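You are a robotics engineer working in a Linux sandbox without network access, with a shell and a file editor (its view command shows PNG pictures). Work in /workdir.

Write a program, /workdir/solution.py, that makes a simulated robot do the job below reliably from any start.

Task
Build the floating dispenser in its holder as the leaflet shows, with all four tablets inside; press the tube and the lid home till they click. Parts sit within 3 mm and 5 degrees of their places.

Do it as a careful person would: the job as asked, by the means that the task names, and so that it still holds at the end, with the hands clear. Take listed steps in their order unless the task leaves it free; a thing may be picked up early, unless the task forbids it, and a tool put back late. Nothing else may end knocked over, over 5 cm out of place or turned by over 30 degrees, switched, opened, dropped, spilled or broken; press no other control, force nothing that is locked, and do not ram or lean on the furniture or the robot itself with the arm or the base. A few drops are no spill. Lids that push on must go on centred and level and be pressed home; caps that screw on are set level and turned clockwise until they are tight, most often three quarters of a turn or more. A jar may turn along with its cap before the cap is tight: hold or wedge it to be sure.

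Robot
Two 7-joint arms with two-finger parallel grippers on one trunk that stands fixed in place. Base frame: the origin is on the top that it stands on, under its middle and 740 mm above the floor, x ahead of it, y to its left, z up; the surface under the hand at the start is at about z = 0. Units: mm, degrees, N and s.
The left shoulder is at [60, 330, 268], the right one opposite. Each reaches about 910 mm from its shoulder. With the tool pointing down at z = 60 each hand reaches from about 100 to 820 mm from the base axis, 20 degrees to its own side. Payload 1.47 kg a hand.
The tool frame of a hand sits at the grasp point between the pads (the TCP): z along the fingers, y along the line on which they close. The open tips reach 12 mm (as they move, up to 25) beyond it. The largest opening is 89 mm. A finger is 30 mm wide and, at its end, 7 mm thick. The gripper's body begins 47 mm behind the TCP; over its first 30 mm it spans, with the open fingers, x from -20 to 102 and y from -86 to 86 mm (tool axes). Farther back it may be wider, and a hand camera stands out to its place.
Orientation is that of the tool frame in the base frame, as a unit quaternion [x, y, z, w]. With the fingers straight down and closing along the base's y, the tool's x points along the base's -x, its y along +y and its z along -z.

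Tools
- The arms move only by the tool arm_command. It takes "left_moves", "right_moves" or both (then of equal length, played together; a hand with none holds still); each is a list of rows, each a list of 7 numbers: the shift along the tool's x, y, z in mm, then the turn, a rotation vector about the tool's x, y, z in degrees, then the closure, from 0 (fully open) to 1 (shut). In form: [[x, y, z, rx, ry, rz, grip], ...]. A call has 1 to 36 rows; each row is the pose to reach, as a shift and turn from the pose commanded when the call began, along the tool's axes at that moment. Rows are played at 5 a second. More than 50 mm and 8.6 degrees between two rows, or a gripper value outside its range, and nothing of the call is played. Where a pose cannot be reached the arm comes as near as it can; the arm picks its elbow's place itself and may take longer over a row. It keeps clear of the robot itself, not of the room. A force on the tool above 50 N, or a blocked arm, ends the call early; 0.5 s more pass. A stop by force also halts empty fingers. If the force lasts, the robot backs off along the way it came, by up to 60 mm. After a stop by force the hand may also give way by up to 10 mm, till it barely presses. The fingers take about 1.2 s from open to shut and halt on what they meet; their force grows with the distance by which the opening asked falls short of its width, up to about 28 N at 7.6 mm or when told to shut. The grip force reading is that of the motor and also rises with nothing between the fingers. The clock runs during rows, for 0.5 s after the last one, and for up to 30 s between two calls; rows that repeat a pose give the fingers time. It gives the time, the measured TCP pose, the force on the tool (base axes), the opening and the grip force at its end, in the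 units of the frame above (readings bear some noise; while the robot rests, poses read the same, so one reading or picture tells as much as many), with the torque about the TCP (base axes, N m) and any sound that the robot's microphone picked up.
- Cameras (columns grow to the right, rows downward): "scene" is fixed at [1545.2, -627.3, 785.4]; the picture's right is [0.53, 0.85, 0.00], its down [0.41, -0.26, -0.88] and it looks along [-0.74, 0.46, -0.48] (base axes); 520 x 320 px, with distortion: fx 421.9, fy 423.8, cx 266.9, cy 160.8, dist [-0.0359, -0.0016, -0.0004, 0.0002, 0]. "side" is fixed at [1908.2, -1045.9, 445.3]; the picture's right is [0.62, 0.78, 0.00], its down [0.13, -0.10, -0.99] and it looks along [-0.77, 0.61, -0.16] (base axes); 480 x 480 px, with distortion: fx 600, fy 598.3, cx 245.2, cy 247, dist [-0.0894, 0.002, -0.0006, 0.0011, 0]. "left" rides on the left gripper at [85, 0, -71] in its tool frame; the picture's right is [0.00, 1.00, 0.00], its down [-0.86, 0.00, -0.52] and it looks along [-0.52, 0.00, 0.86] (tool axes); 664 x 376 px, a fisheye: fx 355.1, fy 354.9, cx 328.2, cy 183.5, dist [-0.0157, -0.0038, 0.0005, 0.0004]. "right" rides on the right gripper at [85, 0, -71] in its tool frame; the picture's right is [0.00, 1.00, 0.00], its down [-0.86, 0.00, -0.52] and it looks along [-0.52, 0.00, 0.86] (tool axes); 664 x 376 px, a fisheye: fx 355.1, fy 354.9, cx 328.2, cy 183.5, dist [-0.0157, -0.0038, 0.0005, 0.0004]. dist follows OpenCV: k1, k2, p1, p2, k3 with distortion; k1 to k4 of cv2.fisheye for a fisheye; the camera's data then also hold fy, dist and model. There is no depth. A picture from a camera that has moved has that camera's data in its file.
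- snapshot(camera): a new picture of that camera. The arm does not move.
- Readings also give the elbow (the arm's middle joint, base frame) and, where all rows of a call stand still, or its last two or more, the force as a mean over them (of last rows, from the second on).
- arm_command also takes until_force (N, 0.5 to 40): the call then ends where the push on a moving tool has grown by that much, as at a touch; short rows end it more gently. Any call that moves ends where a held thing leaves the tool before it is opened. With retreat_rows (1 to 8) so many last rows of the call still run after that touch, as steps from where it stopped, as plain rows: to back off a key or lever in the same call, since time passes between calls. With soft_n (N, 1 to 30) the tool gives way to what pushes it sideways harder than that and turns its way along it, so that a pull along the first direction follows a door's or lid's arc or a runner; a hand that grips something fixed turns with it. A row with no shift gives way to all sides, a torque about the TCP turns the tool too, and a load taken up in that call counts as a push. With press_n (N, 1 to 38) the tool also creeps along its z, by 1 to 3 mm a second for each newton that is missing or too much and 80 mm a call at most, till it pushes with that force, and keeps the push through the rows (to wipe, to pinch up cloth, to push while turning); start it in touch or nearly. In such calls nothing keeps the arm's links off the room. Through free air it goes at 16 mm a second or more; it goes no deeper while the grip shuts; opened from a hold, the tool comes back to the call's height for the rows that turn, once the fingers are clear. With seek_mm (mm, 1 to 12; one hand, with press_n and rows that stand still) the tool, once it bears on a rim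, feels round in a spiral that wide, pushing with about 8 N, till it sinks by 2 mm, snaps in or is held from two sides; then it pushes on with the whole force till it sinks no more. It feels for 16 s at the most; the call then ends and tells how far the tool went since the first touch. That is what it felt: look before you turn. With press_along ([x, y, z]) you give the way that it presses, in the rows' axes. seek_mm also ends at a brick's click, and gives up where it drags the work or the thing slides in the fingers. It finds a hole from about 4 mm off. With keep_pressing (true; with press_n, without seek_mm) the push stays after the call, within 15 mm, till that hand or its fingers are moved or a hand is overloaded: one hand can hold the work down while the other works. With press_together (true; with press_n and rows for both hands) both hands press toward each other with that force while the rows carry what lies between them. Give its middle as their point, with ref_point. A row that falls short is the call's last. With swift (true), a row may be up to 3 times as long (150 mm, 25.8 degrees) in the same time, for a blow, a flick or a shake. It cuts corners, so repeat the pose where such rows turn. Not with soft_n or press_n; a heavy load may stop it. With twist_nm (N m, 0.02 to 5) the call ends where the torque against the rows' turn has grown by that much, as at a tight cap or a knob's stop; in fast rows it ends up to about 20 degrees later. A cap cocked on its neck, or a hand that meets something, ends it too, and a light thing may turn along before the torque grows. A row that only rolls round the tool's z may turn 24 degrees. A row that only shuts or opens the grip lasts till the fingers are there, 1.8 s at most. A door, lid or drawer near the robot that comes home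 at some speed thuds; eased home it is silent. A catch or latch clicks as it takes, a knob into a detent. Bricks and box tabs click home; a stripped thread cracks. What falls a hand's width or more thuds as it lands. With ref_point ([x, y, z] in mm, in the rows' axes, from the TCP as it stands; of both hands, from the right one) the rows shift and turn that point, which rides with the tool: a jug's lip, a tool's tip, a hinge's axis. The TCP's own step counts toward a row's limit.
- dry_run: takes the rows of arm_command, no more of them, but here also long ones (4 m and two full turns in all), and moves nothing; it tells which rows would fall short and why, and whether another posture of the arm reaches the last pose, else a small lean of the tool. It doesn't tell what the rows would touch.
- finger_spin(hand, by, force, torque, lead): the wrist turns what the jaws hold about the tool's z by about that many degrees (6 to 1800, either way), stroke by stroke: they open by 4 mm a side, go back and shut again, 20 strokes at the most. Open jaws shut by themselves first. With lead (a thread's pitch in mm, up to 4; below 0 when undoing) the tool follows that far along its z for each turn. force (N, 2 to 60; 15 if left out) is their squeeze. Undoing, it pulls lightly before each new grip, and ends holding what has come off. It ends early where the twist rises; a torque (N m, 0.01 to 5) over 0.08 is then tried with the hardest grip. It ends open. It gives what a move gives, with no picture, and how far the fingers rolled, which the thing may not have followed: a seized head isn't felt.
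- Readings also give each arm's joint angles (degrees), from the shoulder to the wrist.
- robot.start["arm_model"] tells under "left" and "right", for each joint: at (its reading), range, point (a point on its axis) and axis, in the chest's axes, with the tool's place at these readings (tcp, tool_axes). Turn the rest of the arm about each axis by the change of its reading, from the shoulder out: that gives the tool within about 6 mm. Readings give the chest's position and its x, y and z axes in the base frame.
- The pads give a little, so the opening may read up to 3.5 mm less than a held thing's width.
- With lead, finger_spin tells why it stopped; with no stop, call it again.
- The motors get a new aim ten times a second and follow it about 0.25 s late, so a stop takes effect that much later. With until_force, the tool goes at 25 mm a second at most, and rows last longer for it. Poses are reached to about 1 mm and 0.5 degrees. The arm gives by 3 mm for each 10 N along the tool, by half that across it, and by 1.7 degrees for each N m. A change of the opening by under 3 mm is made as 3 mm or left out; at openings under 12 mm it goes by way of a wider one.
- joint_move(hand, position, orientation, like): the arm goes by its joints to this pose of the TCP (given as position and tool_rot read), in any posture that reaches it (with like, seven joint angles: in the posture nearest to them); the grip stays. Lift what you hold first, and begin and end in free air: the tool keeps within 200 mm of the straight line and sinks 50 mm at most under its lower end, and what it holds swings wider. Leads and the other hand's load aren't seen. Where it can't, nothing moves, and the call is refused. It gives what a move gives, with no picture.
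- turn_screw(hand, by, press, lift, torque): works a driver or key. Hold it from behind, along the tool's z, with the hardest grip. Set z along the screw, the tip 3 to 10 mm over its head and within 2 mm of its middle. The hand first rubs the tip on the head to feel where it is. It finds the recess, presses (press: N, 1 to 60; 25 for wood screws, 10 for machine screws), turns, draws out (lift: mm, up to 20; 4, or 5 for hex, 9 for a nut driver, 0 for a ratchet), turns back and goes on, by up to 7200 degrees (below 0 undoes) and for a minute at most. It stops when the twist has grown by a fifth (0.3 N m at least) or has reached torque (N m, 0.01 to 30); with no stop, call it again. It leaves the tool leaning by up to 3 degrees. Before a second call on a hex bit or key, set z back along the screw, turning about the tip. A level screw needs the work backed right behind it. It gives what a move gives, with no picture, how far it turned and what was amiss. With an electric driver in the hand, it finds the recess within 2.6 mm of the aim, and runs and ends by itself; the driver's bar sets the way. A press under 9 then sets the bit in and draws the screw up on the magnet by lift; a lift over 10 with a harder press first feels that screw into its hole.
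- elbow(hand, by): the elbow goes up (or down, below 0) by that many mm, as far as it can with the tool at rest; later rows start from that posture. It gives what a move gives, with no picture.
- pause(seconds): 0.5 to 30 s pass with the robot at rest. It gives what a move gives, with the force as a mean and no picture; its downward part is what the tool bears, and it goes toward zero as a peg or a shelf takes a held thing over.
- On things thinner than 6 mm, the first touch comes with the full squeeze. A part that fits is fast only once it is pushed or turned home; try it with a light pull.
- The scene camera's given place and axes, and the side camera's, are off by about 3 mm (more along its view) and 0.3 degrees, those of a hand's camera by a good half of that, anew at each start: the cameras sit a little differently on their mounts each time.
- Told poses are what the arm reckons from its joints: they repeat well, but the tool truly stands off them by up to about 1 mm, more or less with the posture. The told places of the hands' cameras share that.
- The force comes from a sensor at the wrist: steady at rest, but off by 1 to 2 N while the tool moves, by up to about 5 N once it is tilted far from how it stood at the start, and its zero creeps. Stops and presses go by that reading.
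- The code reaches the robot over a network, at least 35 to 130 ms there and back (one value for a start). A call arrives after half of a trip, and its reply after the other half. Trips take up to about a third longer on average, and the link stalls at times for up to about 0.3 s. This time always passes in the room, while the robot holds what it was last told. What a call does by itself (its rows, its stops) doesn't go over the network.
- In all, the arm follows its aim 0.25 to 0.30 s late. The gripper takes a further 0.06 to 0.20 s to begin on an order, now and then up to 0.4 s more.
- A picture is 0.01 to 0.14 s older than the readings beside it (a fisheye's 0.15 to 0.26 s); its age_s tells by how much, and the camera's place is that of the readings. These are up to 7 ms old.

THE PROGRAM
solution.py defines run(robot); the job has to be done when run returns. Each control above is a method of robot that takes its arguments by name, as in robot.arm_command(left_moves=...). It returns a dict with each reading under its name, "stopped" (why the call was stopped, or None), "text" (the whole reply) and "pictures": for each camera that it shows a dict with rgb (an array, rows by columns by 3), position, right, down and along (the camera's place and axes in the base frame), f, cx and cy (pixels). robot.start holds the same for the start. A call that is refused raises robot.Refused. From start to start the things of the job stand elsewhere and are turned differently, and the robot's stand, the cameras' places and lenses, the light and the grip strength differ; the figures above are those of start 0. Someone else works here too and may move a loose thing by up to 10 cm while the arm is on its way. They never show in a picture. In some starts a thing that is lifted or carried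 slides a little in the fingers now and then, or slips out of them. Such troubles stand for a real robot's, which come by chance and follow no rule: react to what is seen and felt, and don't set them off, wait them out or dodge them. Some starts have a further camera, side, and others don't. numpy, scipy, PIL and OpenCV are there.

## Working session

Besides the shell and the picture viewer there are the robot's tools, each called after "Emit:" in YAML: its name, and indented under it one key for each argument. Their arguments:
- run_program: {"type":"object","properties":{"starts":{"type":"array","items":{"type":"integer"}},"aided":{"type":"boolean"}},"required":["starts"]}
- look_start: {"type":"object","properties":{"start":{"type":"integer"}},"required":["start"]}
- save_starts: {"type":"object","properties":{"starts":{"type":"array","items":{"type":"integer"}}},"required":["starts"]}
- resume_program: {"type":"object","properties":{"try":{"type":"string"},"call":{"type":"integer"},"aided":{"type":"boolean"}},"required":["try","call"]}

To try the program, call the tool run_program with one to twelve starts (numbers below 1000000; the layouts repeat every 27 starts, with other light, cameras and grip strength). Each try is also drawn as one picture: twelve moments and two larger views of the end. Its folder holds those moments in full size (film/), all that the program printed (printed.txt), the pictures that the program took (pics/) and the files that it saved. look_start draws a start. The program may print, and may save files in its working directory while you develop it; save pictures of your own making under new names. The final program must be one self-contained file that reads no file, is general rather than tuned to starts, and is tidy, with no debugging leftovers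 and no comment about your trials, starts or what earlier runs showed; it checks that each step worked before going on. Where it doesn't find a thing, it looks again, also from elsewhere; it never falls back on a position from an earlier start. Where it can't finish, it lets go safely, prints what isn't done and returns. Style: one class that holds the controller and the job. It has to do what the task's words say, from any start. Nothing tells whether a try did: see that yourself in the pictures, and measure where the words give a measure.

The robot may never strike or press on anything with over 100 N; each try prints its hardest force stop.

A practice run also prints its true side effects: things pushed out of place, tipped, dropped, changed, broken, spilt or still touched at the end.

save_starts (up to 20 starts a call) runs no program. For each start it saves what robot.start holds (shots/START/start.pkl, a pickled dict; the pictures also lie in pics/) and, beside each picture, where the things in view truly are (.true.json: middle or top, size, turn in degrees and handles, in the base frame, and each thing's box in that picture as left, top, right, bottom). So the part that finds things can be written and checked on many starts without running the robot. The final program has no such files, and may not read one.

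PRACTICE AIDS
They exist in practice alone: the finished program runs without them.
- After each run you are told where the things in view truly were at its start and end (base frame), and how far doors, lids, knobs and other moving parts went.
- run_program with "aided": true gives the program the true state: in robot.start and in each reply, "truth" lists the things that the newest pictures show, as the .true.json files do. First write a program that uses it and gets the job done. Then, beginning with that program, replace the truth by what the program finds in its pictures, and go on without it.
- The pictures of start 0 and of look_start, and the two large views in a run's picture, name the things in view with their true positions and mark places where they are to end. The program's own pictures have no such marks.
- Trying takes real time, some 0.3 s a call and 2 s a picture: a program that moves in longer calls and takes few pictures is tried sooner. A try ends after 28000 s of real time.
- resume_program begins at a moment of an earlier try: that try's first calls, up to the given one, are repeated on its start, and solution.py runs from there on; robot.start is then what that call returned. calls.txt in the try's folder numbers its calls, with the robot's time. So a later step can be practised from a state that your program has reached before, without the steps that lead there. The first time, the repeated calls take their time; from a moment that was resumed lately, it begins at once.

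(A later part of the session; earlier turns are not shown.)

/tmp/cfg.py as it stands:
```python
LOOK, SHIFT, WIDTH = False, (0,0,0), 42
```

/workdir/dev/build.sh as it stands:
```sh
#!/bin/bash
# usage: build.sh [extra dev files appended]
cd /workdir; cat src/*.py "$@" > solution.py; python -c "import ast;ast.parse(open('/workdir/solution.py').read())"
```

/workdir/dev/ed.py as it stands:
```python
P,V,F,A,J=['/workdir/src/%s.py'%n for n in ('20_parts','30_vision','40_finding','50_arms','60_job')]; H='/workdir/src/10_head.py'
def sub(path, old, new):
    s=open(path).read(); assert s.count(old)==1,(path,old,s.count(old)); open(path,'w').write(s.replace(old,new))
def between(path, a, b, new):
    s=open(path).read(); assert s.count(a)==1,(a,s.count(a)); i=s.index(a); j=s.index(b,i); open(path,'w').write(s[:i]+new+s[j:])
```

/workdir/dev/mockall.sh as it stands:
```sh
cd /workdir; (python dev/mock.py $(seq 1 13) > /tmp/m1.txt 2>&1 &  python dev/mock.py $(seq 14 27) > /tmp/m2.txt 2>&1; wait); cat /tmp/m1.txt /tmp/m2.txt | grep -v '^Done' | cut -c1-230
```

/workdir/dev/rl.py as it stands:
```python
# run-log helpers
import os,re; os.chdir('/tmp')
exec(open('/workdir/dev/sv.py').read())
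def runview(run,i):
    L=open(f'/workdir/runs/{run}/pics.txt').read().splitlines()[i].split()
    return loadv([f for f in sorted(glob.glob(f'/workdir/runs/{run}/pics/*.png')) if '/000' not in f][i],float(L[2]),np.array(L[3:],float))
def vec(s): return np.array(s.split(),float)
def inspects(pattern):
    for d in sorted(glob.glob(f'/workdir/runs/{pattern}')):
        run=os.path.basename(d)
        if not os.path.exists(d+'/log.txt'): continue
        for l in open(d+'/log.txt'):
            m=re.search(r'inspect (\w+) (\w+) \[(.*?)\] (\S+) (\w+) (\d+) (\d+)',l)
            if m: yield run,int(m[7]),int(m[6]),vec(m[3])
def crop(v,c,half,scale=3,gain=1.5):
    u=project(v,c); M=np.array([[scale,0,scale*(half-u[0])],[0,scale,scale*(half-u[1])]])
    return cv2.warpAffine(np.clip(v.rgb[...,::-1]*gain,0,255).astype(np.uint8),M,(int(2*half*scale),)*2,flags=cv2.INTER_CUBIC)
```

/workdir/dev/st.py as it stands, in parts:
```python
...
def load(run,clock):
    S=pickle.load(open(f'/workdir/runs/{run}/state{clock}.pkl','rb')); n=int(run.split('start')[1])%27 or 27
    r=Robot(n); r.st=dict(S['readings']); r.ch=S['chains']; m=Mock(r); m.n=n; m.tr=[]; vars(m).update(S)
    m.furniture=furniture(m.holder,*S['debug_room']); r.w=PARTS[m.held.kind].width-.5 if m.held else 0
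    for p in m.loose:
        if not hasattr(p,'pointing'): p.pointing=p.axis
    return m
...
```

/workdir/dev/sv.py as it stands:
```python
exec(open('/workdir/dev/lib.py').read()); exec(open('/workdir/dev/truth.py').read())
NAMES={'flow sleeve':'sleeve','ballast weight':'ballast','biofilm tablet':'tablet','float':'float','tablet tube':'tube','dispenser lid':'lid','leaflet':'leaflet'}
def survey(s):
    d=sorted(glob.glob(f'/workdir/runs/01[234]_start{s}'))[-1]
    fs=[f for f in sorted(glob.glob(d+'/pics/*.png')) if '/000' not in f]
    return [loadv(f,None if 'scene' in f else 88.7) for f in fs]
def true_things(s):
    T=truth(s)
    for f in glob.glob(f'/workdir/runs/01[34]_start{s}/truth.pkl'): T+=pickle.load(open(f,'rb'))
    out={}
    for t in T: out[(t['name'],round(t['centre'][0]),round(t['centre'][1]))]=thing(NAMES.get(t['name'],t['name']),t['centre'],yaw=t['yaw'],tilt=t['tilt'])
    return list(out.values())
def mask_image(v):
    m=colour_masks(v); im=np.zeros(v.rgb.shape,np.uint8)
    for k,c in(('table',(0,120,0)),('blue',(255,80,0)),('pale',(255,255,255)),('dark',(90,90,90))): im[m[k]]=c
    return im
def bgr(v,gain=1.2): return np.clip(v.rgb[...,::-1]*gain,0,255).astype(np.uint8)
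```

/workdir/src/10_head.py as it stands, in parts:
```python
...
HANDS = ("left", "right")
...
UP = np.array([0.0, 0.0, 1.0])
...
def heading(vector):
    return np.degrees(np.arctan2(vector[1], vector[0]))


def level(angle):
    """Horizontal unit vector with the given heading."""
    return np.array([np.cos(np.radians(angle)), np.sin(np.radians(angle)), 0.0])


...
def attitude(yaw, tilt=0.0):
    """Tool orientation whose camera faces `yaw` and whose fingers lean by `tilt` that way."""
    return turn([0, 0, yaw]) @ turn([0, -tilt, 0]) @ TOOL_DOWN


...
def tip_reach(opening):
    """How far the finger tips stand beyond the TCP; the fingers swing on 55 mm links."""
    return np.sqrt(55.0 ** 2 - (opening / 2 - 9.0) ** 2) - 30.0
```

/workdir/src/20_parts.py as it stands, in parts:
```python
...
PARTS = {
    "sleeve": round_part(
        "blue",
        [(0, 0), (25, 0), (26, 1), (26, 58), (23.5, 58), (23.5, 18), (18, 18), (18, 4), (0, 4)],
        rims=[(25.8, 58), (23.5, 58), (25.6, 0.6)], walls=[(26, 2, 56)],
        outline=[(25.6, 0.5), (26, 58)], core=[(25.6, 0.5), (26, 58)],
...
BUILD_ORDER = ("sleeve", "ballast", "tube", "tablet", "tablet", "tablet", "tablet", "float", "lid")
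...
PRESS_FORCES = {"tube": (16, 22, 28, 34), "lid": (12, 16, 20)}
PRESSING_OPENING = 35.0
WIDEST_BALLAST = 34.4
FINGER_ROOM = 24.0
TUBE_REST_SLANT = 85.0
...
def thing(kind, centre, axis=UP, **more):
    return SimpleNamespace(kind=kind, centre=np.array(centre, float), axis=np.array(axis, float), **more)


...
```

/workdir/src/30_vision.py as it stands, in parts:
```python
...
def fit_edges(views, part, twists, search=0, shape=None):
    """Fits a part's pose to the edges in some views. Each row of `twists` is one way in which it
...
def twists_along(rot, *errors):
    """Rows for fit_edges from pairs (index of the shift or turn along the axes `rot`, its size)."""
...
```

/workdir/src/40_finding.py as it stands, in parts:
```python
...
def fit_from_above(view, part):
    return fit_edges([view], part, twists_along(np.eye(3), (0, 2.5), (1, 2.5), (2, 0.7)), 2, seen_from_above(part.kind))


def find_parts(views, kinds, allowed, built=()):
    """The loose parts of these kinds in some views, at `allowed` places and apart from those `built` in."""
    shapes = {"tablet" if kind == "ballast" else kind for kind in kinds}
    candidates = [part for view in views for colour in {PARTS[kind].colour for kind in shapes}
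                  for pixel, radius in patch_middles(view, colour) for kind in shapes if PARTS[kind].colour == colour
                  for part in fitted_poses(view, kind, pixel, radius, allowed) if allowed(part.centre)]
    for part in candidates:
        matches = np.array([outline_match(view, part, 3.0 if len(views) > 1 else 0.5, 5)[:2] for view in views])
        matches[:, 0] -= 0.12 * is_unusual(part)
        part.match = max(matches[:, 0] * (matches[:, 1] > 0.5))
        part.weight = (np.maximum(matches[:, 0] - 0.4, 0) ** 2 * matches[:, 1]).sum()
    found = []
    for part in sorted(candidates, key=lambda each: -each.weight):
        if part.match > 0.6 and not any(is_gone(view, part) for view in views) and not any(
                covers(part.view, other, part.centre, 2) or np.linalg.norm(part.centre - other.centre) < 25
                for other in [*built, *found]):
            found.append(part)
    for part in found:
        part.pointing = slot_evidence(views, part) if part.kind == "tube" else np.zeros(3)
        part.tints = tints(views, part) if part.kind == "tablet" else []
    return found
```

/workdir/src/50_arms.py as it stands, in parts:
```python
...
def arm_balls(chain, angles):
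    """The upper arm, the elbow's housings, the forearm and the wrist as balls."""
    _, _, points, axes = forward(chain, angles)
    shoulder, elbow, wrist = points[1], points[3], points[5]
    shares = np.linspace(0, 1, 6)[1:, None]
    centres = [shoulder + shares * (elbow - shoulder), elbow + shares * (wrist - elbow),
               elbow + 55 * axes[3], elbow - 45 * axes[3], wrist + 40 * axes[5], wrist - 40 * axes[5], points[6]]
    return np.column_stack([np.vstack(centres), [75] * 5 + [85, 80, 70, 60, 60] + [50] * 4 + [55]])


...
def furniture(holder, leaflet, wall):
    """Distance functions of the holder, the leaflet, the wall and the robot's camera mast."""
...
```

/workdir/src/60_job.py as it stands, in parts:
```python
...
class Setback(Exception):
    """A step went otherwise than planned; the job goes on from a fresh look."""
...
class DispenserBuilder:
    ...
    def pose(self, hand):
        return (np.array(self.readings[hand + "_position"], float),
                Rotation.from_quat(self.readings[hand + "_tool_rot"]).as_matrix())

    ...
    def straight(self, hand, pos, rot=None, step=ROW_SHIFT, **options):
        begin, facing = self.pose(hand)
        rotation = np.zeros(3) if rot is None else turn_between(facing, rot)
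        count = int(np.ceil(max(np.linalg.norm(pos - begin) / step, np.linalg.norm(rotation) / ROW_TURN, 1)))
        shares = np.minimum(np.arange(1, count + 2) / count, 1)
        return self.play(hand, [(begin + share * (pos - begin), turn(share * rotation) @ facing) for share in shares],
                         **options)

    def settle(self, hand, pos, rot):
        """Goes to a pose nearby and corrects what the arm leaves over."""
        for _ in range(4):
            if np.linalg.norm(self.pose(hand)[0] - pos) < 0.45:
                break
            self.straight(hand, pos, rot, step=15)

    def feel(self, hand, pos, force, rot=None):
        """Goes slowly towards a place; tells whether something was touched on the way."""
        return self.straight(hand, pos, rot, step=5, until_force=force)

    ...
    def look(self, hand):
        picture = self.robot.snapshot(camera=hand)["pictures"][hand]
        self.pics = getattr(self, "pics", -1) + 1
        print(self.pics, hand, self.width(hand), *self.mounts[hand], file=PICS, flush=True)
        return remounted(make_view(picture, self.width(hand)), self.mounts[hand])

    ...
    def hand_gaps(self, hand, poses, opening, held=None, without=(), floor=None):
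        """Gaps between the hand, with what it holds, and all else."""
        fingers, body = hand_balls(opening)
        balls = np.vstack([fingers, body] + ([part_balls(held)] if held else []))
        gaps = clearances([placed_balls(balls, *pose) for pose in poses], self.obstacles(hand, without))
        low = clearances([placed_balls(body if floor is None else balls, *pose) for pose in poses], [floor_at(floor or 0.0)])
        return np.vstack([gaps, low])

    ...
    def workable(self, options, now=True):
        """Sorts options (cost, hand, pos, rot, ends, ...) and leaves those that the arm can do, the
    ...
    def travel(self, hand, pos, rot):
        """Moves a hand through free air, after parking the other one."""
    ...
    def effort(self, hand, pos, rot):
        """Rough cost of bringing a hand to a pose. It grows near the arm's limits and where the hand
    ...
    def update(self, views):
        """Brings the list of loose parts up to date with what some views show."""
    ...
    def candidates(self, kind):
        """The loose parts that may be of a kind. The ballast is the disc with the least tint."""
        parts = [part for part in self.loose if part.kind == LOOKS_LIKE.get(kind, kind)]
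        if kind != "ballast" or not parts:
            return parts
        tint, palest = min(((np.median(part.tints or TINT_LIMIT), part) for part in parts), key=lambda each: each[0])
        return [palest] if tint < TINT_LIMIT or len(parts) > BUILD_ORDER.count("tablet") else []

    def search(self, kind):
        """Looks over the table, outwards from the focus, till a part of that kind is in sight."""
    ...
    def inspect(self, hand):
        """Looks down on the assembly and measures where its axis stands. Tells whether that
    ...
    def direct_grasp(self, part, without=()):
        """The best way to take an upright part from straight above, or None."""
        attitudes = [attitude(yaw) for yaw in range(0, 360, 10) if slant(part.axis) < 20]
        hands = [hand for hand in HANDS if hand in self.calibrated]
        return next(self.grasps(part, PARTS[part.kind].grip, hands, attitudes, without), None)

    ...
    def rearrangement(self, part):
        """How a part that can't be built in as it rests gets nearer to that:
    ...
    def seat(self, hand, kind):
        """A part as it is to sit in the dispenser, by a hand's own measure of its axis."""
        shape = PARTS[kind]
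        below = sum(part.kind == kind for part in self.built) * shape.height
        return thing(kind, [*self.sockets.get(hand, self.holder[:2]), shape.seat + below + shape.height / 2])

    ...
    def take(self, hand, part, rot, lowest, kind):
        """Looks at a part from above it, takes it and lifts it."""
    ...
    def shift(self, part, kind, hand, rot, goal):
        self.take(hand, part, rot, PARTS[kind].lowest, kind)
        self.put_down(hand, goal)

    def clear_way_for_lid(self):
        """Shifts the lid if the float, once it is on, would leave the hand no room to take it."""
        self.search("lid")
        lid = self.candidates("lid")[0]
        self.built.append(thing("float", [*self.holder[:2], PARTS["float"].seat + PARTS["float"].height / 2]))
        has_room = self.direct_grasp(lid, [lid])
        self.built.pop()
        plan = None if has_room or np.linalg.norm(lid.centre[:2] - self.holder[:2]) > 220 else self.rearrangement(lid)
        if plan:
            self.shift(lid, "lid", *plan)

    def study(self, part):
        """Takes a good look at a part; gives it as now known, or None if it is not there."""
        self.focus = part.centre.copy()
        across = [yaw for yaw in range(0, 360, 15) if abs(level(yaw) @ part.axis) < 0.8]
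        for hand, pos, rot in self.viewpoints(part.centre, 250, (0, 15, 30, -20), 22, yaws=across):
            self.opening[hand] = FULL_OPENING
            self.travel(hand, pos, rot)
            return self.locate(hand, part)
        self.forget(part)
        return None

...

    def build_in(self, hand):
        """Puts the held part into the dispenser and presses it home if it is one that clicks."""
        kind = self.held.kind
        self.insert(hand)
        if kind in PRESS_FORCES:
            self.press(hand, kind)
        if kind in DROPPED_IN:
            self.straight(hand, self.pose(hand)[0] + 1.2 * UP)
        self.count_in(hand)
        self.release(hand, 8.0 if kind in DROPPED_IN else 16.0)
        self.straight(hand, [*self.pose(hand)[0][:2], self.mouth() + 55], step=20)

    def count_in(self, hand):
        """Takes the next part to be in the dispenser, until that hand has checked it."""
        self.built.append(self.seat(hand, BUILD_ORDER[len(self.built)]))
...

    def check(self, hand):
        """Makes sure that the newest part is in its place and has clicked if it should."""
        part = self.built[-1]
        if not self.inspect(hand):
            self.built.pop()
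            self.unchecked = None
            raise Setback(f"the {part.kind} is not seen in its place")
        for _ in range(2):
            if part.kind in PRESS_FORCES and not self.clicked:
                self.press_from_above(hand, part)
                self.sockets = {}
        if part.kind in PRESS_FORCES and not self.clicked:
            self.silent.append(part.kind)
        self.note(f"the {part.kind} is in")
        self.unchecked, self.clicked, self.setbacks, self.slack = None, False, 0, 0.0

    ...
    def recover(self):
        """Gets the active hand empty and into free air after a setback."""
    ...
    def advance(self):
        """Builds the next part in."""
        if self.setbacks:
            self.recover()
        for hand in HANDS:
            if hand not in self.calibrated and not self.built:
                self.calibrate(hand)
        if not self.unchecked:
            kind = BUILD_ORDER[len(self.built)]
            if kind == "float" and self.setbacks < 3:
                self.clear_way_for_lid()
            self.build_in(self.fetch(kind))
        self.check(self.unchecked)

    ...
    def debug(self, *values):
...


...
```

View /workdir/dev/a.png

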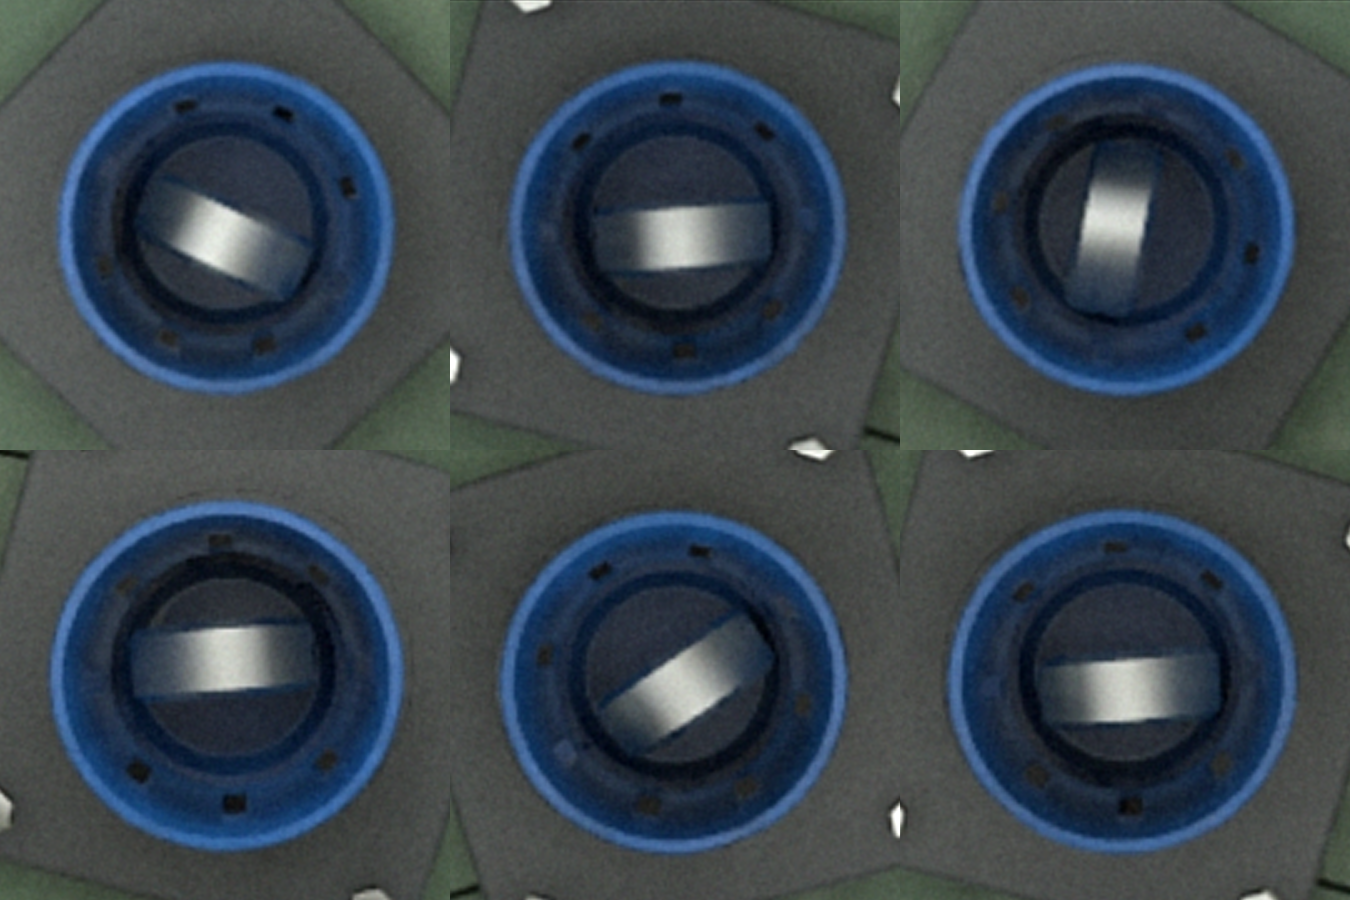

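```bash
cd /workdir && cat > /tmp/e.py <<'E'
exec(open('/workdir/dev/ed.py').read())
sub(A,"[75] * 5 + [85, 80, 70, 60, 60] + [50] * 4 + [55]])","[75] * 5 + [85, 80, 70, 60, 60] + [50] * 5])")
between(J,"    def clear_way_for_lid(self):","    def study(self, part):",'''    def clear_way(self, kind):
        """Shifts those parts that the next one, once it is in, would leave the hands no room to take."""
        for later in BUILD_ORDER[len(self.built) + 1:]:
            self.search(later)
            near = [part for part in self.candidates(later) if np.linalg.norm(part.centre[:2] - self.holder[:2]) < 220]
            self.built.append(self.seat(HANDS[0], kind))
            cramped = [part for part in near if not self.direct_grasp(part, [part])]
            self.built.pop()
            for part in cramped:
                plan = self.rearrangement(part)
                if plan:
                    self.shift(part, later, *plan)
                    break

''')
sub(J,'''            if kind == "float" and self.setbacks < 3:
                self.clear_way_for_lid()
''','''            if kind in ("tube", "float") and self.setbacks < 3:
                self.clear_way(kind)
''')
sub(J,'''    def build_in(self, hand):''','''    def tip_over_ballast(self, hand):
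        """If the camera shows the ballast on its edge, tips it over with one finger inside the sleeve.
        Tells whether it tried."""
        view = self.look(hand)
        sleeve = fit_from_above(view, self.built[0])
        disc = fit_on_edge(view, sleeve)
        self.debug("edge", sleeve.centre, disc.centre, heading(disc.axis), disc.support, self.pics)
        side = disc.axis * np.copysign(1.0, (sleeve.centre - disc.centre) @ disc.axis)
        pos = sleeve.centre * [1, 1, 0] + side * (TIPPING_START + TIPPING_OPENING / 2)
        pos[2] = disc.centre[2] + 8 + tip_reach(TIPPING_OPENING)
        options = [(self.effort(hand, pos, rot), hand, pos, rot, [pos + 70 * UP])
                   for rot in (attitude(heading(side) + each) for each in (-90, 90))
                   if disc.support > 0.4 and self.hand_gaps(hand, [(pos, rot)], TIPPING_OPENING, None, self.built).min() > 3]
        for _, _, _, rot, _ in self.workable(options):
            self.opening[hand] = TIPPING_OPENING
            self.travel(hand, pos + 70 * UP, rot)
            self.settle(hand, pos + 38 * UP, rot)
            if not self.feel(hand, pos, 4.0):
                self.debug("tip", self.pose(hand)[0] - pos, self.readings[hand + "_wrist_force"])
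                self.feel(hand, pos - TIPPING_STROKE * side, 6.0)
                self.debug("tip", (self.pose(hand)[0] - pos) @ side, self.readings[hand + "_wrist_force"])
                self.straight(hand, pos - TIPPING_STROKE / 2 * side + 10 * UP, step=10)
            self.debug("tipped", self.pose(hand)[0] - pos, self.readings[hand + "_wrist_force"])
            self.straight(hand, self.pose(hand)[0] + 60 * UP, step=20)
            return True
        return False

    def build_in(self, hand):''')
sub(J,'''        part = self.built[-1]
        if not self.inspect(hand):
            self.built.pop()
            self.unchecked = None
            raise Setback(f"the {part.kind} is not seen in its place")
''','''        part = self.built[-1]
        if not self.inspect(hand):
            if part.kind == "ballast" and self.tip_over_ballast(hand):
                raise Setback("the ballast had landed on its edge")
            self.built.pop()
            self.unchecked = None
            raise Setback(f"the {part.kind} is not seen in its place")
''')
sub(F,'''def find_parts(''','''def fit_on_edge(view, sleeve):
    """The best fit of the ballast as standing on its edge in the sleeve's pocket."""
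    shape = PARTS["ballast"]
    edges = SimpleNamespace(**{**vars(shape), "rims": np.array([(17.0, -5.0), (17.0, 5.0)])})
    centre, twists = [*sleeve.centre[:2], shape.seat + shape.radius], twists_along(np.eye(3), (0, 1.5), (1, 1.5), (5, 6.0))
    return max((fit_edges([view], thing("ballast", centre, level(angle)), twists, 3, edges) for angle in range(0, 180, 20)),
               key=lambda each: each.support)


def find_parts(''')
sub(P,"PRESSING_OPENING = 35.0\n","PRESSING_OPENING = 35.0\nTIPPING_OPENING, TIPPING_START, TIPPING_STROKE = 50.0, 16.5, 21.0\n")
E
python /tmp/e.py && bash dev/build.sh && cat > /tmp/t.py <<'E'
exec(open('/workdir/dev/rl.py').read())
np.set_printoptions(precision=2,suppress=True,linewidth=200)
for run,idx in (('027_start143',(13,17,18,19,38,39,40)),('027_start135',(13,17)),('027_start136',(13,17)),('027_start137',(13,17))):
  for i in idx:
    v=runview(run,i); c=[c for r,k,n,c in inspects(run)][0]; s=fit_from_above(v,thing('sleeve',[*c[:2],41])); d=fit_on_edge(v,s)
    print(run,i,round(s.support,2),d.centre-s.centre,round(heading(d.axis),1),round(d.support,2))
E
python /tmp/t.py
```

```text
027_start143 13 0.97 [ 3.07  1.74 -7.77] 51.8 0.25
027_start143 17 0.94 [-1.74 -1.45 -7.91] 19.8 0.75
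027_start143 18 0.92 [-1.95 -0.89 -7.51] 19.6 0.89
027_start143 19 1.0 [-1.92 -0.63 -7.56] 20.1 0.57
027_start143 38 0.82 [-1.65 -1.71 -7.25] 19.6 0.77
027_start143 39 0.9 [-1.87 -1.41 -7.25] 19.5 0.68
027_start143 40 0.94 [-1.92 -0.94 -7.4 ] 19.3 0.82
027_start135 13 0.99 [ 2.17  0.36 -7.68] -0.7 0.23
027_start135 17 0.99 [ 0.32 -2.3  -7.32] 126.8 0.27
027_start136 13 0.9 [-0.13 -1.13 -7.52] 127.4 0.19
027_start136 17 0.66 [-2.13  3.79 -7.68] 131.3 0.33
027_start137 13 0.28 [-0.01 -2.23 -7.22] -1.7 0.2
027_start137 17 0.68 [-0.09  3.17 -7.67] 138.5 0.52
```

```bash
cd /workdir && cat > dev/tip.py <<'E'


def run(robot):
    import pickle
    S = pickle.load(open("/workdir/runs/027_start143/state117.pkl", "rb"))
    b = DispenserBuilder.__new__(DispenserBuilder)
    vars(b).update(S)
    b.robot, b.readings, b.pics = robot, robot.start, -1
    b.furniture = furniture(b.holder, *S["debug_room"])
    b.count_in("right")
    if BAR:
        b.barred = [("right", np.array([330, 50, 60.0]), attitude(BAR))] * 3
    for _ in range(3):
        try:
            b.check("right")
            break
        except Setback as e:
            print(e)
            b.setbacks += 1
            b.recover()
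E
echo 'BAR=None' > /tmp/cfg.py; bash dev/build.sh /tmp/cfg.py dev/tip.py
```

```text
(no output)
```

Emit:
resume_program:
  try: "runs/027_start143"
  call: 68

```text
start 143: the program ran to its end; ended at 137 s after 23 calls; force stops 0; side effects: none; picture: runs/030_start143/film.png
truly, at the start (base frame, mm): flow sleeve middle [278.0, 209.0, 29.0], turned -65.0 degrees; ballast weight middle [206.0, 128.0, 7.0], turned 165.0 degrees; biofilm tablet middle [196.0, 207.0, 8.0], turned 28.0 degrees; biofilm tablet middle [467.0, -17.0, 8.0], turned -26.0 degrees; biofilm tablet middle [443.0, 49.0, 8.0], turned -128.0 degrees; biofilm tablet middle [381.0, -183.0, 8.0], turned 157.0 degrees; float middle [231.0, 374.0, 19.0], turned 173.0 degrees; tablet tube middle [170.0, -56.0, 27.0], turned -146.0 degrees; dispenser lid middle [370.0, 203.0, 9.0], turned 17.0 degrees; leaflet middle [639.0, 16.0, 133.0], turned -87.0 degrees
truly, at the end (base frame, mm): flow sleeve middle [330.0, 50.0, 41.0], turned -72.0 degrees; ballast weight middle [329.0, 51.0, 23.0], turned 71.0 degrees; biofilm tablet middle [196.0, 207.0, 8.0], turned 28.0 degrees; biofilm tablet middle [467.0, -17.0, 8.0], turned -26.0 degrees; biofilm tablet middle [443.0, 49.0, 8.0], turned -128.0 degrees; biofilm tablet middle [381.0, -183.0, 8.0], turned 157.0 degrees; float middle [231.0, 374.0, 19.0], turned 173.0 degrees; tablet tube middle [170.0, -56.0, 27.0], turned -146.0 degrees; dispenser lid middle [370.0, 203.0, 9.0], turned 17.0 degrees; leaflet middle [639.0, 16.0, 133.0], turned -87.0 degrees
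the ballast had landed on its edge
```

```bash
cd /workdir && cat $(ls -d runs/* | tail -1)/log.txt
```

```text
 109.5  . inspect right sleeve [329.93  48.75  41.07] 0.92 ballast 2 0 False
 112.9  . inspect right sleeve [330.74  48.78  41.  ] 0.99 ballast 2 1 False
 117.6  . inspect right sleeve [330.37  49.14  41.2 ] 0.97 ballast 2 2 False
 117.6  . edge [330.38  49.07  41.29] [328.34  48.37  33.5 ] 17.86 0.6 3
 129.9  . tip [0.42 0.51 0.18] [-0.1 -0.1 -0.2]
 131.7  . tip -21.61 [ 0.   0.  -0.3]
 132.9  . tipped [-9.78 -3.09  9.78] [-0.3 -0.2 -0.6]
 137.0  . inspect right sleeve [330.01  50.6   41.75] 0.81 ballast 2 4 True
 137.0 s  the ballast is in
```

```bash
cd /workdir && cat > /tmp/e.py <<'E'
exec(open('/workdir/dev/ed.py').read())
sub(J,'''        if not self.inspect(hand):
            if part.kind == "ballast" and self.tip_over_ballast(hand):
                raise Setback("the ballast had landed on its edge")
''','''        if not (self.inspect(hand) or part.kind == "ballast" and self.tip_over_ballast(hand) and self.inspect(hand)):
''')
E
python /tmp/e.py && bash dev/build.sh; time bash dev/mockall.sh
```

```text
1 11s clock 374 calls 198 jm 31 sleR balL tubL-40 tubL tabL tabL tabL tabL+28 tabL lidL floL lidR
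2 14s clock 423 calls 218 jm 33 sleR balR tabR-28 lidR+14 tubL-30 tubL tabL tabL tabR tabR+14 tabR floL lidR
  91.4 s  setback: the tube can't be taken where it is
3 11s clock 347 calls 186 jm 27 sleR balR tubR-5 tubR+30 tubR tabR tabR tabR tabR floL lidL
4 14s clock 443 calls 231 jm 43 sleR+28 sleR balR-28 balR tubL+30 tubL tabL tabL tabL tabR lidR floL lidL
5 6s clock 323 calls 177 jm 25 sleR balR tubR-20 tubR tabR tabR tabR tabR floL lidL
6 9s clock 370 calls 198 jm 34 sleR balR lidR-28 tubR+20 tubR tabR tabR tabR tabR+42 tabR floR lidR
7 8s clock 354 calls 191 jm 29 sleR balR tubR+20 tubR tabR tabR tabL tabR+14 tabR floR lidL
8 11s clock 362 calls 195 jm 29 sleR balR tabR+14 tubR+10 tubL tabL tabL tabL tabL floL+28 floL lidL
9 12s clock 387 calls 205 jm 26 sleR balR tabL-14 lidL-28 tubL+10 tubL tabL tabL tabR tabR+28 tabR floR lidR
10 11s clock 412 calls 215 jm 40 sleR balR tabR+28 lidR-42 tubR-40 tubR tabR tabR tabR tabR+28 tabR floR lidR
11 10s clock 361 calls 197 jm 35 sleR balR tabR+28 lidR+28 tubR+30 tubR tabR tabR tabR tabR floR lidR
12 10s clock 388 calls 199 jm 37 sleR balR tubL+30 tubL tabL tabL tabR tabL floR lidL
 403.6 s  setback: the holder is out of this hand's reach
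13 23s clock 458 calls 244 jm 40 sleR+14 sleR balR tabR+28 tubR-30 tubR tabR tabR tabR tabL floL+42 floR lidL lidL
14 10s clock 369 calls 197 jm 33 sleR+28 sleR balR tubR-50 tubR tabR tabR tabR tabR-42 tabR floR lidR
15 11s clock 392 calls 205 jm 33 sleR balL tubL tubL tabL tabL tabR tabR+28 tabR floL lidL+28 lidL
16 8s clock 387 calls 204 jm 28 sleL balL-28 balL tubL-20 tubL+20 tubL tabL tabL tabL tabL floR lidR
17 7s clock 313 calls 172 jm 25 sleR balR tubL-40 tubR tabR tabR tabR tabR floR lidR
18 12s clock 403 calls 215 jm 34 sleR balL+14 balL tabL+14 tubL+30 tubL tabL tabL tabL tabR lidR floR lidR
19 7s clock 314 calls 171 jm 25 sleR balR tubR-50 tubR tabR tabR tabR tabR floR lidL
20 8s clock 341 calls 178 jm 26 sleL balR tubL+30 tubL tabL tabL tabL tabR floR lidR
21 10s clock 366 calls 195 jm 32 sleR+14 sleR balR tabR tubR+30 tubR tabR tabR tabR tabR floL lidL
22 6s clock 327 calls 176 jm 30 sleR balL tubL-10 tubL tabL tabL tabL tabR floR lidR
23 9s clock 382 calls 199 jm 36 sleR+28 sleL balL tubL-50 tubL tabL tabL tabL tabR floL lidL
24 11s clock 381 calls 203 jm 36 sleR balR+14 balR lidR+28 tubR+20 tubR tabR tabR tabR tabR floL lidR
25 12s clock 406 calls 214 jm 39 sleR balR tabL+28 tabR-14 tubR tubR tabR tabR tabR tabR floR lidR-42 lidR
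26 11s clock 363 calls 196 jm 27 sleR balR tubR-50 tubR tubR tabR tabR tabR tabR+28 tabL floL lidL
27 10s clock 347 calls 186 jm 21 sleR balR tabR-14 tabR-14 tubR-30 tubR tabR tabR tabR tabL floR lidR
real	2m31.086s
user	4m37.775s
sys	0m0.927s
```

Emit:
run_program:
  starts: [147,148,149,150,151,152,153,154,155,156,157,162]

```text
start 147: the program ran to its end; ended at 762 s after 496 calls; force stops 0; side effects: none; picture: runs/031_start147/film.png
truly, at the start (base frame, mm): flow sleeve middle [342.0, 45.0, 29.0], turned -164.0 degrees; ballast weight middle [234.0, -69.0, 7.0], turned 133.0 degrees; biofilm tablet middle [322.0, -257.0, 8.0], turned 59.0 degrees; biofilm tablet middle [398.0, -269.0, 8.0], turned 3.0 degrees; biofilm tablet middle [447.0, -11.0, 8.0], turned -130.0 degrees; biofilm tablet middle [458.0, -97.0, 8.0], turned 164.0 degrees; float middle [263.0, 242.0, 19.0], turned 0.0 degrees; tablet tube middle [502.0, 120.0, 27.0], turned 179.0 degrees; dispenser lid middle [157.0, -130.0, 9.0], turned -132.0 degrees; leaflet middle [600.0, -334.0, 133.0], turned -91.0 degrees
truly, at the end (base frame, mm): flow sleeve middle [330.0, -151.0, 41.0], turned 178.0 degrees; ballast weight middle [332.0, -151.0, 23.0], turned 128.0 degrees; biofilm tablet middle [329.0, -151.0, 90.0], turned 60.0 degrees; biofilm tablet middle [329.0, -151.0, 58.0], turned 42.0 degrees; biofilm tablet middle [331.0, -151.0, 42.0], turned -126.0 degrees; biofilm tablet middle [329.0, -150.0, 74.0], turned 162.0 degrees; float middle [330.0, -151.0, 123.0], turned -35.0 degrees; tablet tube middle [330.0, -151.0, 93.0], turned 177.0 degrees; dispenser lid middle [330.0, -151.0, 151.0], turned -117.0 degrees
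 144.7 s  setback: the ballast is not seen in its place
 269.1 s  setback: no ballast is on the table
 308.9 s  setback: the ballast is not seen in its place
 417.8 s  setback: no ballast is on the table
Done: the dispenser is built.

start 148: the program ran to its end; ended at 456 s after 313 calls; force stops 0; side effects: none; picture: runs/031_start148/film.png
truly, at the start (base frame, mm): flow sleeve middle [152.0, 155.0, 29.0], turned -93.0 degrees; ballast weight middle [385.0, -31.0, 7.0], turned 176.0 degrees; biofilm tablet middle [288.0, -188.0, 8.0], turned 17.0 degrees; biofilm tablet middle [219.0, -194.0, 8.0], turned 26.0 degrees; biofilm tablet middle [372.0, 128.0, 8.0], turned -101.0 degrees; biofilm tablet middle [379.0, -141.0, 8.0], turned -25.0 degrees; float middle [219.0, 300.0, 19.0], turned 70.0 degrees; tablet tube middle [138.0, -4.0, 27.0], turned 151.0 degrees; dispenser lid middle [135.0, -126.0, 9.0], turned 35.0 degrees; leaflet middle [549.0, -71.0, 133.0], turned -87.0 degrees
truly, at the end (base frame, mm): flow sleeve middle [280.0, -50.0, 41.0], turned -102.0 degrees; ballast weight middle [281.0, -51.0, 23.0], turned -170.0 degrees; biofilm tablet middle [279.0, -51.0, 74.0], turned 30.0 degrees; biofilm tablet middle [280.0, -50.0, 90.0], turned 27.0 degrees; biofilm tablet middle [281.0, -50.0, 42.0], turned -108.0 degrees; biofilm tablet middle [279.0, -51.0, 58.0], turned -18.0 degrees; float middle [280.0, -51.0, 123.0], turned 55.0 degrees; tablet tube middle [280.0, -50.0, 93.0], turned -174.0 degrees; dispenser lid middle [280.0, -50.0, 151.0], turned 60.0 degrees
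Done: the dispenser is built.

start 149: the program ran to its end; ended at 479 s after 299 calls; force stops 0; side effects: none; picture: runs/031_start149/film.png
truly, at the start (base frame, mm): flow sleeve middle [142.0, -166.0, 29.0], turned -120.0 degrees; ballast weight middle [227.0, -35.0, 7.0], turned 172.0 degrees; biofilm tablet middle [200.0, -398.0, 8.0], turned -99.0 degrees; biofilm tablet middle [141.0, -4.0, 8.0], turned -53.0 degrees; biofilm tablet middle [388.0, -9.0, 8.0], turned -42.0 degrees; biofilm tablet middle [343.0, -197.0, 8.0], turned 73.0 degrees; float middle [377.0, 138.0, 19.0], turned -148.0 degrees; tablet tube middle [174.0, 136.0, 27.0], turned 154.0 degrees; dispenser lid middle [461.0, -88.0, 9.0], turned 157.0 degrees; leaflet middle [665.0, -91.0, 133.0], turned -91.0 degrees
truly, at the end (base frame, mm): flow sleeve middle [330.0, -99.0, 41.0], turned -136.0 degrees; ballast weight middle [329.0, -99.0, 23.0], turned 107.0 degrees; biofilm tablet middle [329.0, -100.0, 90.0], turned -30.0 degrees; biofilm tablet middle [330.0, -98.0, 58.0], turned -91.0 degrees; biofilm tablet middle [329.0, -100.0, 42.0], turned -40.0 degrees; biofilm tablet middle [331.0, -98.0, 74.0], turned 85.0 degrees; float middle [330.0, -99.0, 123.0], turned -173.0 degrees; tablet tube middle [330.0, -99.0, 93.0], turned 130.0 degrees; dispenser lid middle [330.0, -99.0, 151.0], turned 172.0 degrees
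 138.7 s  setback: the ballast slipped out of the fingers
Done: the dispenser is built.

start 150: the program ran to its end; ended at 472 s after 304 calls; force stops 0; side effects: none; picture: runs/031_start150/film.png
truly, at the start (base frame, mm): flow sleeve middle [263.0, 210.0, 29.0], turned -22.0 degrees; ballast weight middle [145.0, -123.0, 7.0], turned -67.0 degrees; biofilm tablet middle [383.0, -180.0, 8.0], turned -98.0 degrees; biofilm tablet middle [324.0, 94.0, 8.0], turned 16.0 degrees; biofilm tablet middle [379.0, -315.0, 8.0], turned -155.0 degrees; biofilm tablet middle [290.0, -286.0, 8.0], turned -59.0 degrees; float middle [511.0, 277.0, 19.0], turned -70.0 degrees; tablet tube middle [402.0, 22.0, 27.0], turned 96.0 degrees; dispenser lid middle [139.0, -211.0, 9.0], turned -162.0 degrees; leaflet middle [656.0, -89.0, 133.0], turned -87.0 degrees
truly, at the end (base frame, mm): flow sleeve middle [330.0, -51.0, 41.0], turned -44.0 degrees; ballast weight middle [329.0, -51.0, 23.0], turned -47.0 degrees; biofilm tablet middle [330.0, -52.0, 58.0], turned -85.0 degrees; biofilm tablet middle [329.0, -50.0, 42.0], turned 14.0 degrees; biofilm tablet middle [330.0, -52.0, 74.0], turned -113.0 degrees; biofilm tablet middle [330.0, -51.0, 90.0], turned -24.0 degrees; float middle [329.0, -51.0, 123.0], turned -109.0 degrees; tablet tube middle [330.0, -51.0, 93.0], turned 79.0 degrees; dispenser lid middle [330.0, -51.0, 151.0], turned -162.0 degrees
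Done: the dispenser is built.

start 151: the program ran to its end; ended at 486 s after 309 calls; force stops 0; side effects: none; picture: runs/031_start151/film.png
truly, at the start (base frame, mm): flow sleeve middle [688.0, 121.0, 29.0], turned 178.0 degrees; ballast weight middle [813.0, 43.0, 7.0], turned 165.0 degrees; biofilm tablet middle [336.0, 194.0, 8.0], turned -20.0 degrees; biofilm tablet middle [350.0, -1.0, 8.0], turned 18.0 degrees; biofilm tablet middle [487.0, 77.0, 8.0], turned 127.0 degrees; biofilm tablet middle [482.0, 195.0, 8.0], turned 159.0 degrees; float middle [730.0, -156.0, 19.0], turned -119.0 degrees; tablet tube middle [691.0, 21.0, 27.0], turned -166.0 degrees; dispenser lid middle [437.0, -114.0, 9.0], turned 157.0 degrees; leaflet middle [493.0, -384.0, 133.0], turned -174.0 degrees
truly, at the end (base frame, mm): flow sleeve middle [550.0, -31.0, 41.0], turned 161.0 degrees; ballast weight middle [549.0, -31.0, 23.0], turned 92.0 degrees; biofilm tablet middle [549.0, -32.0, 58.0], turned -30.0 degrees; biofilm tablet middle [550.0, -30.0, 42.0], turned 28.0 degrees; biofilm tablet middle [548.0, -30.0, 74.0], turned 129.0 degrees; biofilm tablet middle [548.0, -30.0, 90.0], turned 133.0 degrees; float middle [550.0, -31.0, 123.0], turned -99.0 degrees; tablet tube middle [550.0, -31.0, 93.0], turned -163.0 degrees; dispenser lid middle [550.0, -31.0, 151.0], turned 168.0 degrees; leaflet middle [493.0, -384.0, 133.0], turned -174.0 degrees
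 189.9 s  setback: the tube did not come down on the table
 199.0 s  setback: the tube did not come down on the table
Done: the dispenser is built.

start 152: the program ran to its end; ended at 372 s after 255 calls; force stops 0; side effects: none; picture: runs/031_start152/film.png
truly, at the start (base frame, mm): flow sleeve middle [629.0, -6.0, 29.0], turned -115.0 degrees; ballast weight middle [493.0, -167.0, 7.0], turned 121.0 degrees; biofilm tablet middle [686.0, -189.0, 8.0], turned -55.0 degrees; biofilm tablet middle [436.0, -81.0, 8.0], turned -7.0 degrees; biofilm tablet middle [549.0, 13.0, 8.0], turned -81.0 degrees; biofilm tablet middle [547.0, 95.0, 8.0], turned 24.0 degrees; float middle [176.0, 24.0, 19.0], turned -22.0 degrees; tablet tube middle [352.0, 141.0, 27.0], turned 56.0 degrees; dispenser lid middle [485.0, 191.0, 9.0], turned -75.0 degrees; leaflet middle [506.0, 366.0, 133.0], turned 7.0 degrees
truly, at the end (base frame, mm): flow sleeve middle [450.0, 30.0, 41.0], turned -98.0 degrees; ballast weight middle [451.0, 30.0, 23.0], turned 153.0 degrees; biofilm tablet middle [451.0, 31.0, 74.0], turned -38.0 degrees; biofilm tablet middle [451.0, 29.0, 42.0], turned -5.0 degrees; biofilm tablet middle [452.0, 30.0, 58.0], turned -72.0 degrees; biofilm tablet middle [450.0, 29.0, 90.0], turned 23.0 degrees; float middle [450.0, 30.0, 123.0], turned -56.0 degrees; tablet tube middle [450.0, 30.0, 93.0], turned 19.0 degrees; dispenser lid middle [450.0, 30.0, 151.0], turned -85.0 degrees; leaflet middle [506.0, 366.0, 133.0], turned 7.0 degrees
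Done: the dispenser is built.

start 153: the program ran to its end; ended at 488 s after 314 calls; force stops 0; side effects: none; picture: runs/031_start153/film.png
truly, at the start (base frame, mm): flow sleeve middle [438.0, -186.0, 29.0], turned 1.0 degrees; ballast weight middle [163.0, -179.0, 7.0], turned 27.0 degrees; biofilm tablet middle [370.0, -127.0, 8.0], turned -63.0 degrees; biofilm tablet middle [276.0, -285.0, 8.0], turned -168.0 degrees; biofilm tablet middle [308.0, -219.0, 8.0], turned 152.0 degrees; biofilm tablet middle [363.0, -331.0, 8.0], turned 180.0 degrees; float middle [321.0, 205.0, 19.0], turned 31.0 degrees; tablet tube middle [122.0, -49.0, 27.0], turned -129.0 degrees; dispenser lid middle [357.0, -12.0, 9.0], turned 77.0 degrees; leaflet middle [593.0, -149.0, 133.0], turned -90.0 degrees
truly, at the end (base frame, mm): flow sleeve middle [280.0, -100.0, 41.0], turned 31.0 degrees; biofilm tablet middle [280.0, -101.0, 74.0], turned -45.0 degrees; biofilm tablet middle [280.0, -100.0, 58.0], turned -112.0 degrees; biofilm tablet middle [280.0, -100.0, 90.0], turned 149.0 degrees; biofilm tablet middle [281.0, -98.0, 42.0], turned -125.0 degrees; float middle [281.0, -99.0, 123.0], turned 16.0 degrees; tablet tube middle [280.0, -100.0, 93.0], turned -105.0 degrees; dispenser lid middle [280.0, -100.0, 151.0], turned 96.0 degrees
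 168.9 s  setback: the tablet did not come down on the table
Done: the dispenser is built.

start 154: the program ran to its end; ended at 417 s after 267 calls; force stops 0; side effects: none; picture: runs/031_start154/film.png
truly, at the start (base frame, mm): flow sleeve middle [602.0, -115.0, 29.0], turned -101.0 degrees; ballast weight middle [368.0, -92.0, 7.0], turned -141.0 degrees; biofilm tablet middle [478.0, 173.0, 8.0], turned 157.0 degrees; biofilm tablet middle [666.0, -37.0, 8.0], turned -145.0 degrees; biofilm tablet middle [726.0, -180.0, 8.0], turned -49.0 degrees; biofilm tablet middle [602.0, -44.0, 8.0], turned 178.0 degrees; float middle [202.0, -63.0, 19.0], turned 35.0 degrees; tablet tube middle [283.0, 110.0, 27.0], turned 85.0 degrees; dispenser lid middle [603.0, 160.0, 9.0], turned -90.0 degrees; leaflet middle [789.0, 316.0, 133.0], turned -1.0 degrees
truly, at the end (base frame, mm): flow sleeve middle [550.0, 29.0, 41.0], turned -84.0 degrees; ballast weight middle [551.0, 28.0, 23.0], turned -139.0 degrees; biofilm tablet middle [551.0, 29.0, 42.0], turned 126.0 degrees; biofilm tablet middle [549.0, 30.0, 58.0], turned -129.0 degrees; biofilm tablet middle [551.0, 28.0, 74.0], turned -23.0 degrees; biofilm tablet middle [550.0, 28.0, 90.0], turned -172.0 degrees; float middle [551.0, 30.0, 123.0], turned 10.0 degrees; tablet tube middle [550.0, 29.0, 93.0], turned 142.0 degrees; dispenser lid middle [550.0, 29.0, 151.0], turned -99.0 degrees
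 128.9 s  setback: the tube slipped out of the fingers
 246.4 s  setback: the tablet slipped out of the fingers
Done: the dispenser is built.

start 155: the program ran to its end; ended at 391 s after 254 calls; force stops 0; side effects: none; picture: runs/031_start155/film.png
truly, at the start (base frame, mm): flow sleeve middle [720.0, 122.0, 29.0], turned -130.0 degrees; ballast weight middle [624.0, -202.0, 7.0], turned 125.0 degrees; biofilm tablet middle [435.0, -203.0, 8.0], turned -99.0 degrees; biofilm tablet middle [313.0, -36.0, 8.0], turned -7.0 degrees; biofilm tablet middle [205.0, 34.0, 8.0], turned 73.0 degrees; biofilm tablet middle [212.0, 190.0, 8.0], turned -82.0 degrees; float middle [674.0, -63.0, 19.0], turned 116.0 degrees; tablet tube middle [505.0, 199.0, 27.0], turned 154.0 degrees; dispenser lid middle [297.0, -133.0, 9.0], turned -131.0 degrees; leaflet middle [475.0, -354.0, 133.0], turned 180.0 degrees
truly, at the end (base frame, mm): flow sleeve middle [450.0, -29.0, 41.0], turned -153.0 degrees; ballast weight middle [449.0, -29.0, 23.0], turned 19.0 degrees; biofilm tablet middle [451.0, -30.0, 74.0], turned -74.0 degrees; biofilm tablet middle [450.0, -28.0, 42.0], turned 18.0 degrees; biofilm tablet middle [450.0, -28.0, 58.0], turned 81.0 degrees; biofilm tablet middle [450.0, -30.0, 90.0], turned -130.0 degrees; float middle [450.0, -29.0, 123.0], turned 136.0 degrees; tablet tube middle [450.0, -29.0, 93.0], turned 125.0 degrees; dispenser lid middle [450.0, -29.0, 151.0], turned -131.0 degrees; leaflet middle [475.0, -354.0, 133.0], turned 180.0 degrees
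Done: the dispenser is built.

start 156: the program ran to its end; ended at 443 s after 293 calls; force stops 0; side effects: none; picture: runs/031_start156/film.png
truly, at the start (base frame, mm): flow sleeve middle [255.0, 309.0, 29.0], turned 168.0 degrees; ballast weight middle [464.0, 62.0, 7.0], turned -160.0 degrees; biofilm tablet middle [447.0, -51.0, 8.0], turned 35.0 degrees; biofilm tablet middle [159.0, -43.0, 8.0], turned 28.0 degrees; biofilm tablet middle [472.0, -236.0, 8.0], turned -105.0 degrees; biofilm tablet middle [309.0, -138.0, 8.0], turned -59.0 degrees; float middle [470.0, 305.0, 19.0], turned 138.0 degrees; tablet tube middle [175.0, -218.0, 27.0], turned -141.0 degrees; dispenser lid middle [395.0, -173.0, 9.0], turned -176.0 degrees; leaflet middle [669.0, -172.0, 133.0], turned -85.0 degrees
truly, at the end (base frame, mm): flow sleeve middle [330.0, -50.0, 41.0], turned 136.0 degrees; ballast weight middle [330.0, -51.0, 23.0], turned -143.0 degrees; biofilm tablet middle [329.0, -50.0, 74.0], turned 37.0 degrees; biofilm tablet middle [330.0, -50.0, 90.0], turned 47.0 degrees; biofilm tablet middle [329.0, -51.0, 42.0], turned -78.0 degrees; biofilm tablet middle [330.0, -51.0, 58.0], turned -72.0 degrees; float middle [330.0, -51.0, 123.0], turned 83.0 degrees; tablet tube middle [330.0, -50.0, 93.0], turned -85.0 degrees; dispenser lid middle [330.0, -50.0, 151.0], turned 179.0 degrees
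 238.1 s  setback: the fingers closed to 0.0 mm, which is no tablet
 241.0 s  setback: the tablet is not where or as it was seen
Done: the dispenser is built.

start 157: the program ran to its end; ended at 382 s after 263 calls; force stops 0; side effects: none; picture: runs/031_start157/film.png
truly, at the start (base frame, mm): flow sleeve middle [504.0, -298.0, 29.0], turned 120.0 degrees; ballast weight middle [272.0, -200.0, 7.0], turned 133.0 degrees; biofilm tablet middle [334.0, -71.0, 8.0], turned -115.0 degrees; biofilm tablet middle [482.0, -57.0, 8.0], turned -74.0 degrees; biofilm tablet middle [548.0, -157.0, 8.0], turned 165.0 degrees; biofilm tablet middle [642.0, -244.0, 8.0], turned -32.0 degrees; float middle [191.0, 208.0, 19.0], turned 11.0 degrees; tablet tube middle [192.0, -78.0, 27.0], turned 59.0 degrees; dispenser lid middle [462.0, -440.0, 9.0], turned 1.0 degrees; leaflet middle [682.0, 12.0, 133.0], turned -55.0 degrees
truly, at the end (base frame, mm): flow sleeve middle [411.0, -155.0, 41.0], turned 140.0 degrees; ballast weight middle [410.0, -156.0, 23.0], turned 143.0 degrees; biofilm tablet middle [411.0, -154.0, 58.0], turned -114.0 degrees; biofilm tablet middle [412.0, -156.0, 42.0], turned -92.0 degrees; biofilm tablet middle [412.0, -156.0, 74.0], turned 147.0 degrees; biofilm tablet middle [411.0, -156.0, 90.0], turned -11.0 degrees; float middle [410.0, -155.0, 123.0], turned -40.0 degrees; tablet tube middle [411.0, -155.0, 93.0], turned 60.0 degrees; dispenser lid middle [411.0, -155.0, 151.0], turned 41.0 degrees
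Done: the dispenser is built.

start 162: the program ran to its end; ended at 409 s after 275 calls; force stops 0; side effects: none; picture: runs/031_start162/film.png
truly, at the start (base frame, mm): flow sleeve middle [680.0, -201.0, 29.0], turned -107.0 degrees; ballast weight middle [333.0, -98.0, 7.0], turned -118.0 degrees; biofilm tablet middle [618.0, 93.0, 8.0], turned 31.0 degrees; biofilm tablet middle [737.0, -1.0, 8.0], turned -122.0 degrees; biofilm tablet middle [437.0, -14.0, 8.0], turned 80.0 degrees; biofilm tablet middle [673.0, 22.0, 8.0], turned -109.0 degrees; float middle [327.0, 191.0, 19.0], turned 103.0 degrees; tablet tube middle [497.0, -150.0, 27.0], turned -79.0 degrees; dispenser lid middle [686.0, -118.0, 9.0], turned -25.0 degrees; leaflet middle [797.0, 259.0, 133.0], turned -3.0 degrees
truly, at the end (base frame, mm): flow sleeve middle [601.0, -20.0, 41.0], turned -89.0 degrees; ballast weight middle [602.0, -20.0, 23.0], turned -130.0 degrees; biofilm tablet middle [601.0, -19.0, 90.0], turned 28.0 degrees; biofilm tablet middle [601.0, -19.0, 58.0], turned -133.0 degrees; biofilm tablet middle [599.0, -19.0, 42.0], turned 72.0 degrees; biofilm tablet middle [600.0, -20.0, 74.0], turned -130.0 degrees; float middle [601.0, -20.0, 123.0], turned 98.0 degrees; tablet tube middle [601.0, -20.0, 93.0], turned -85.0 degrees; dispenser lid middle [601.0, -20.0, 151.0], turned -10.0 degrees
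Done: the dispenser is built.
```

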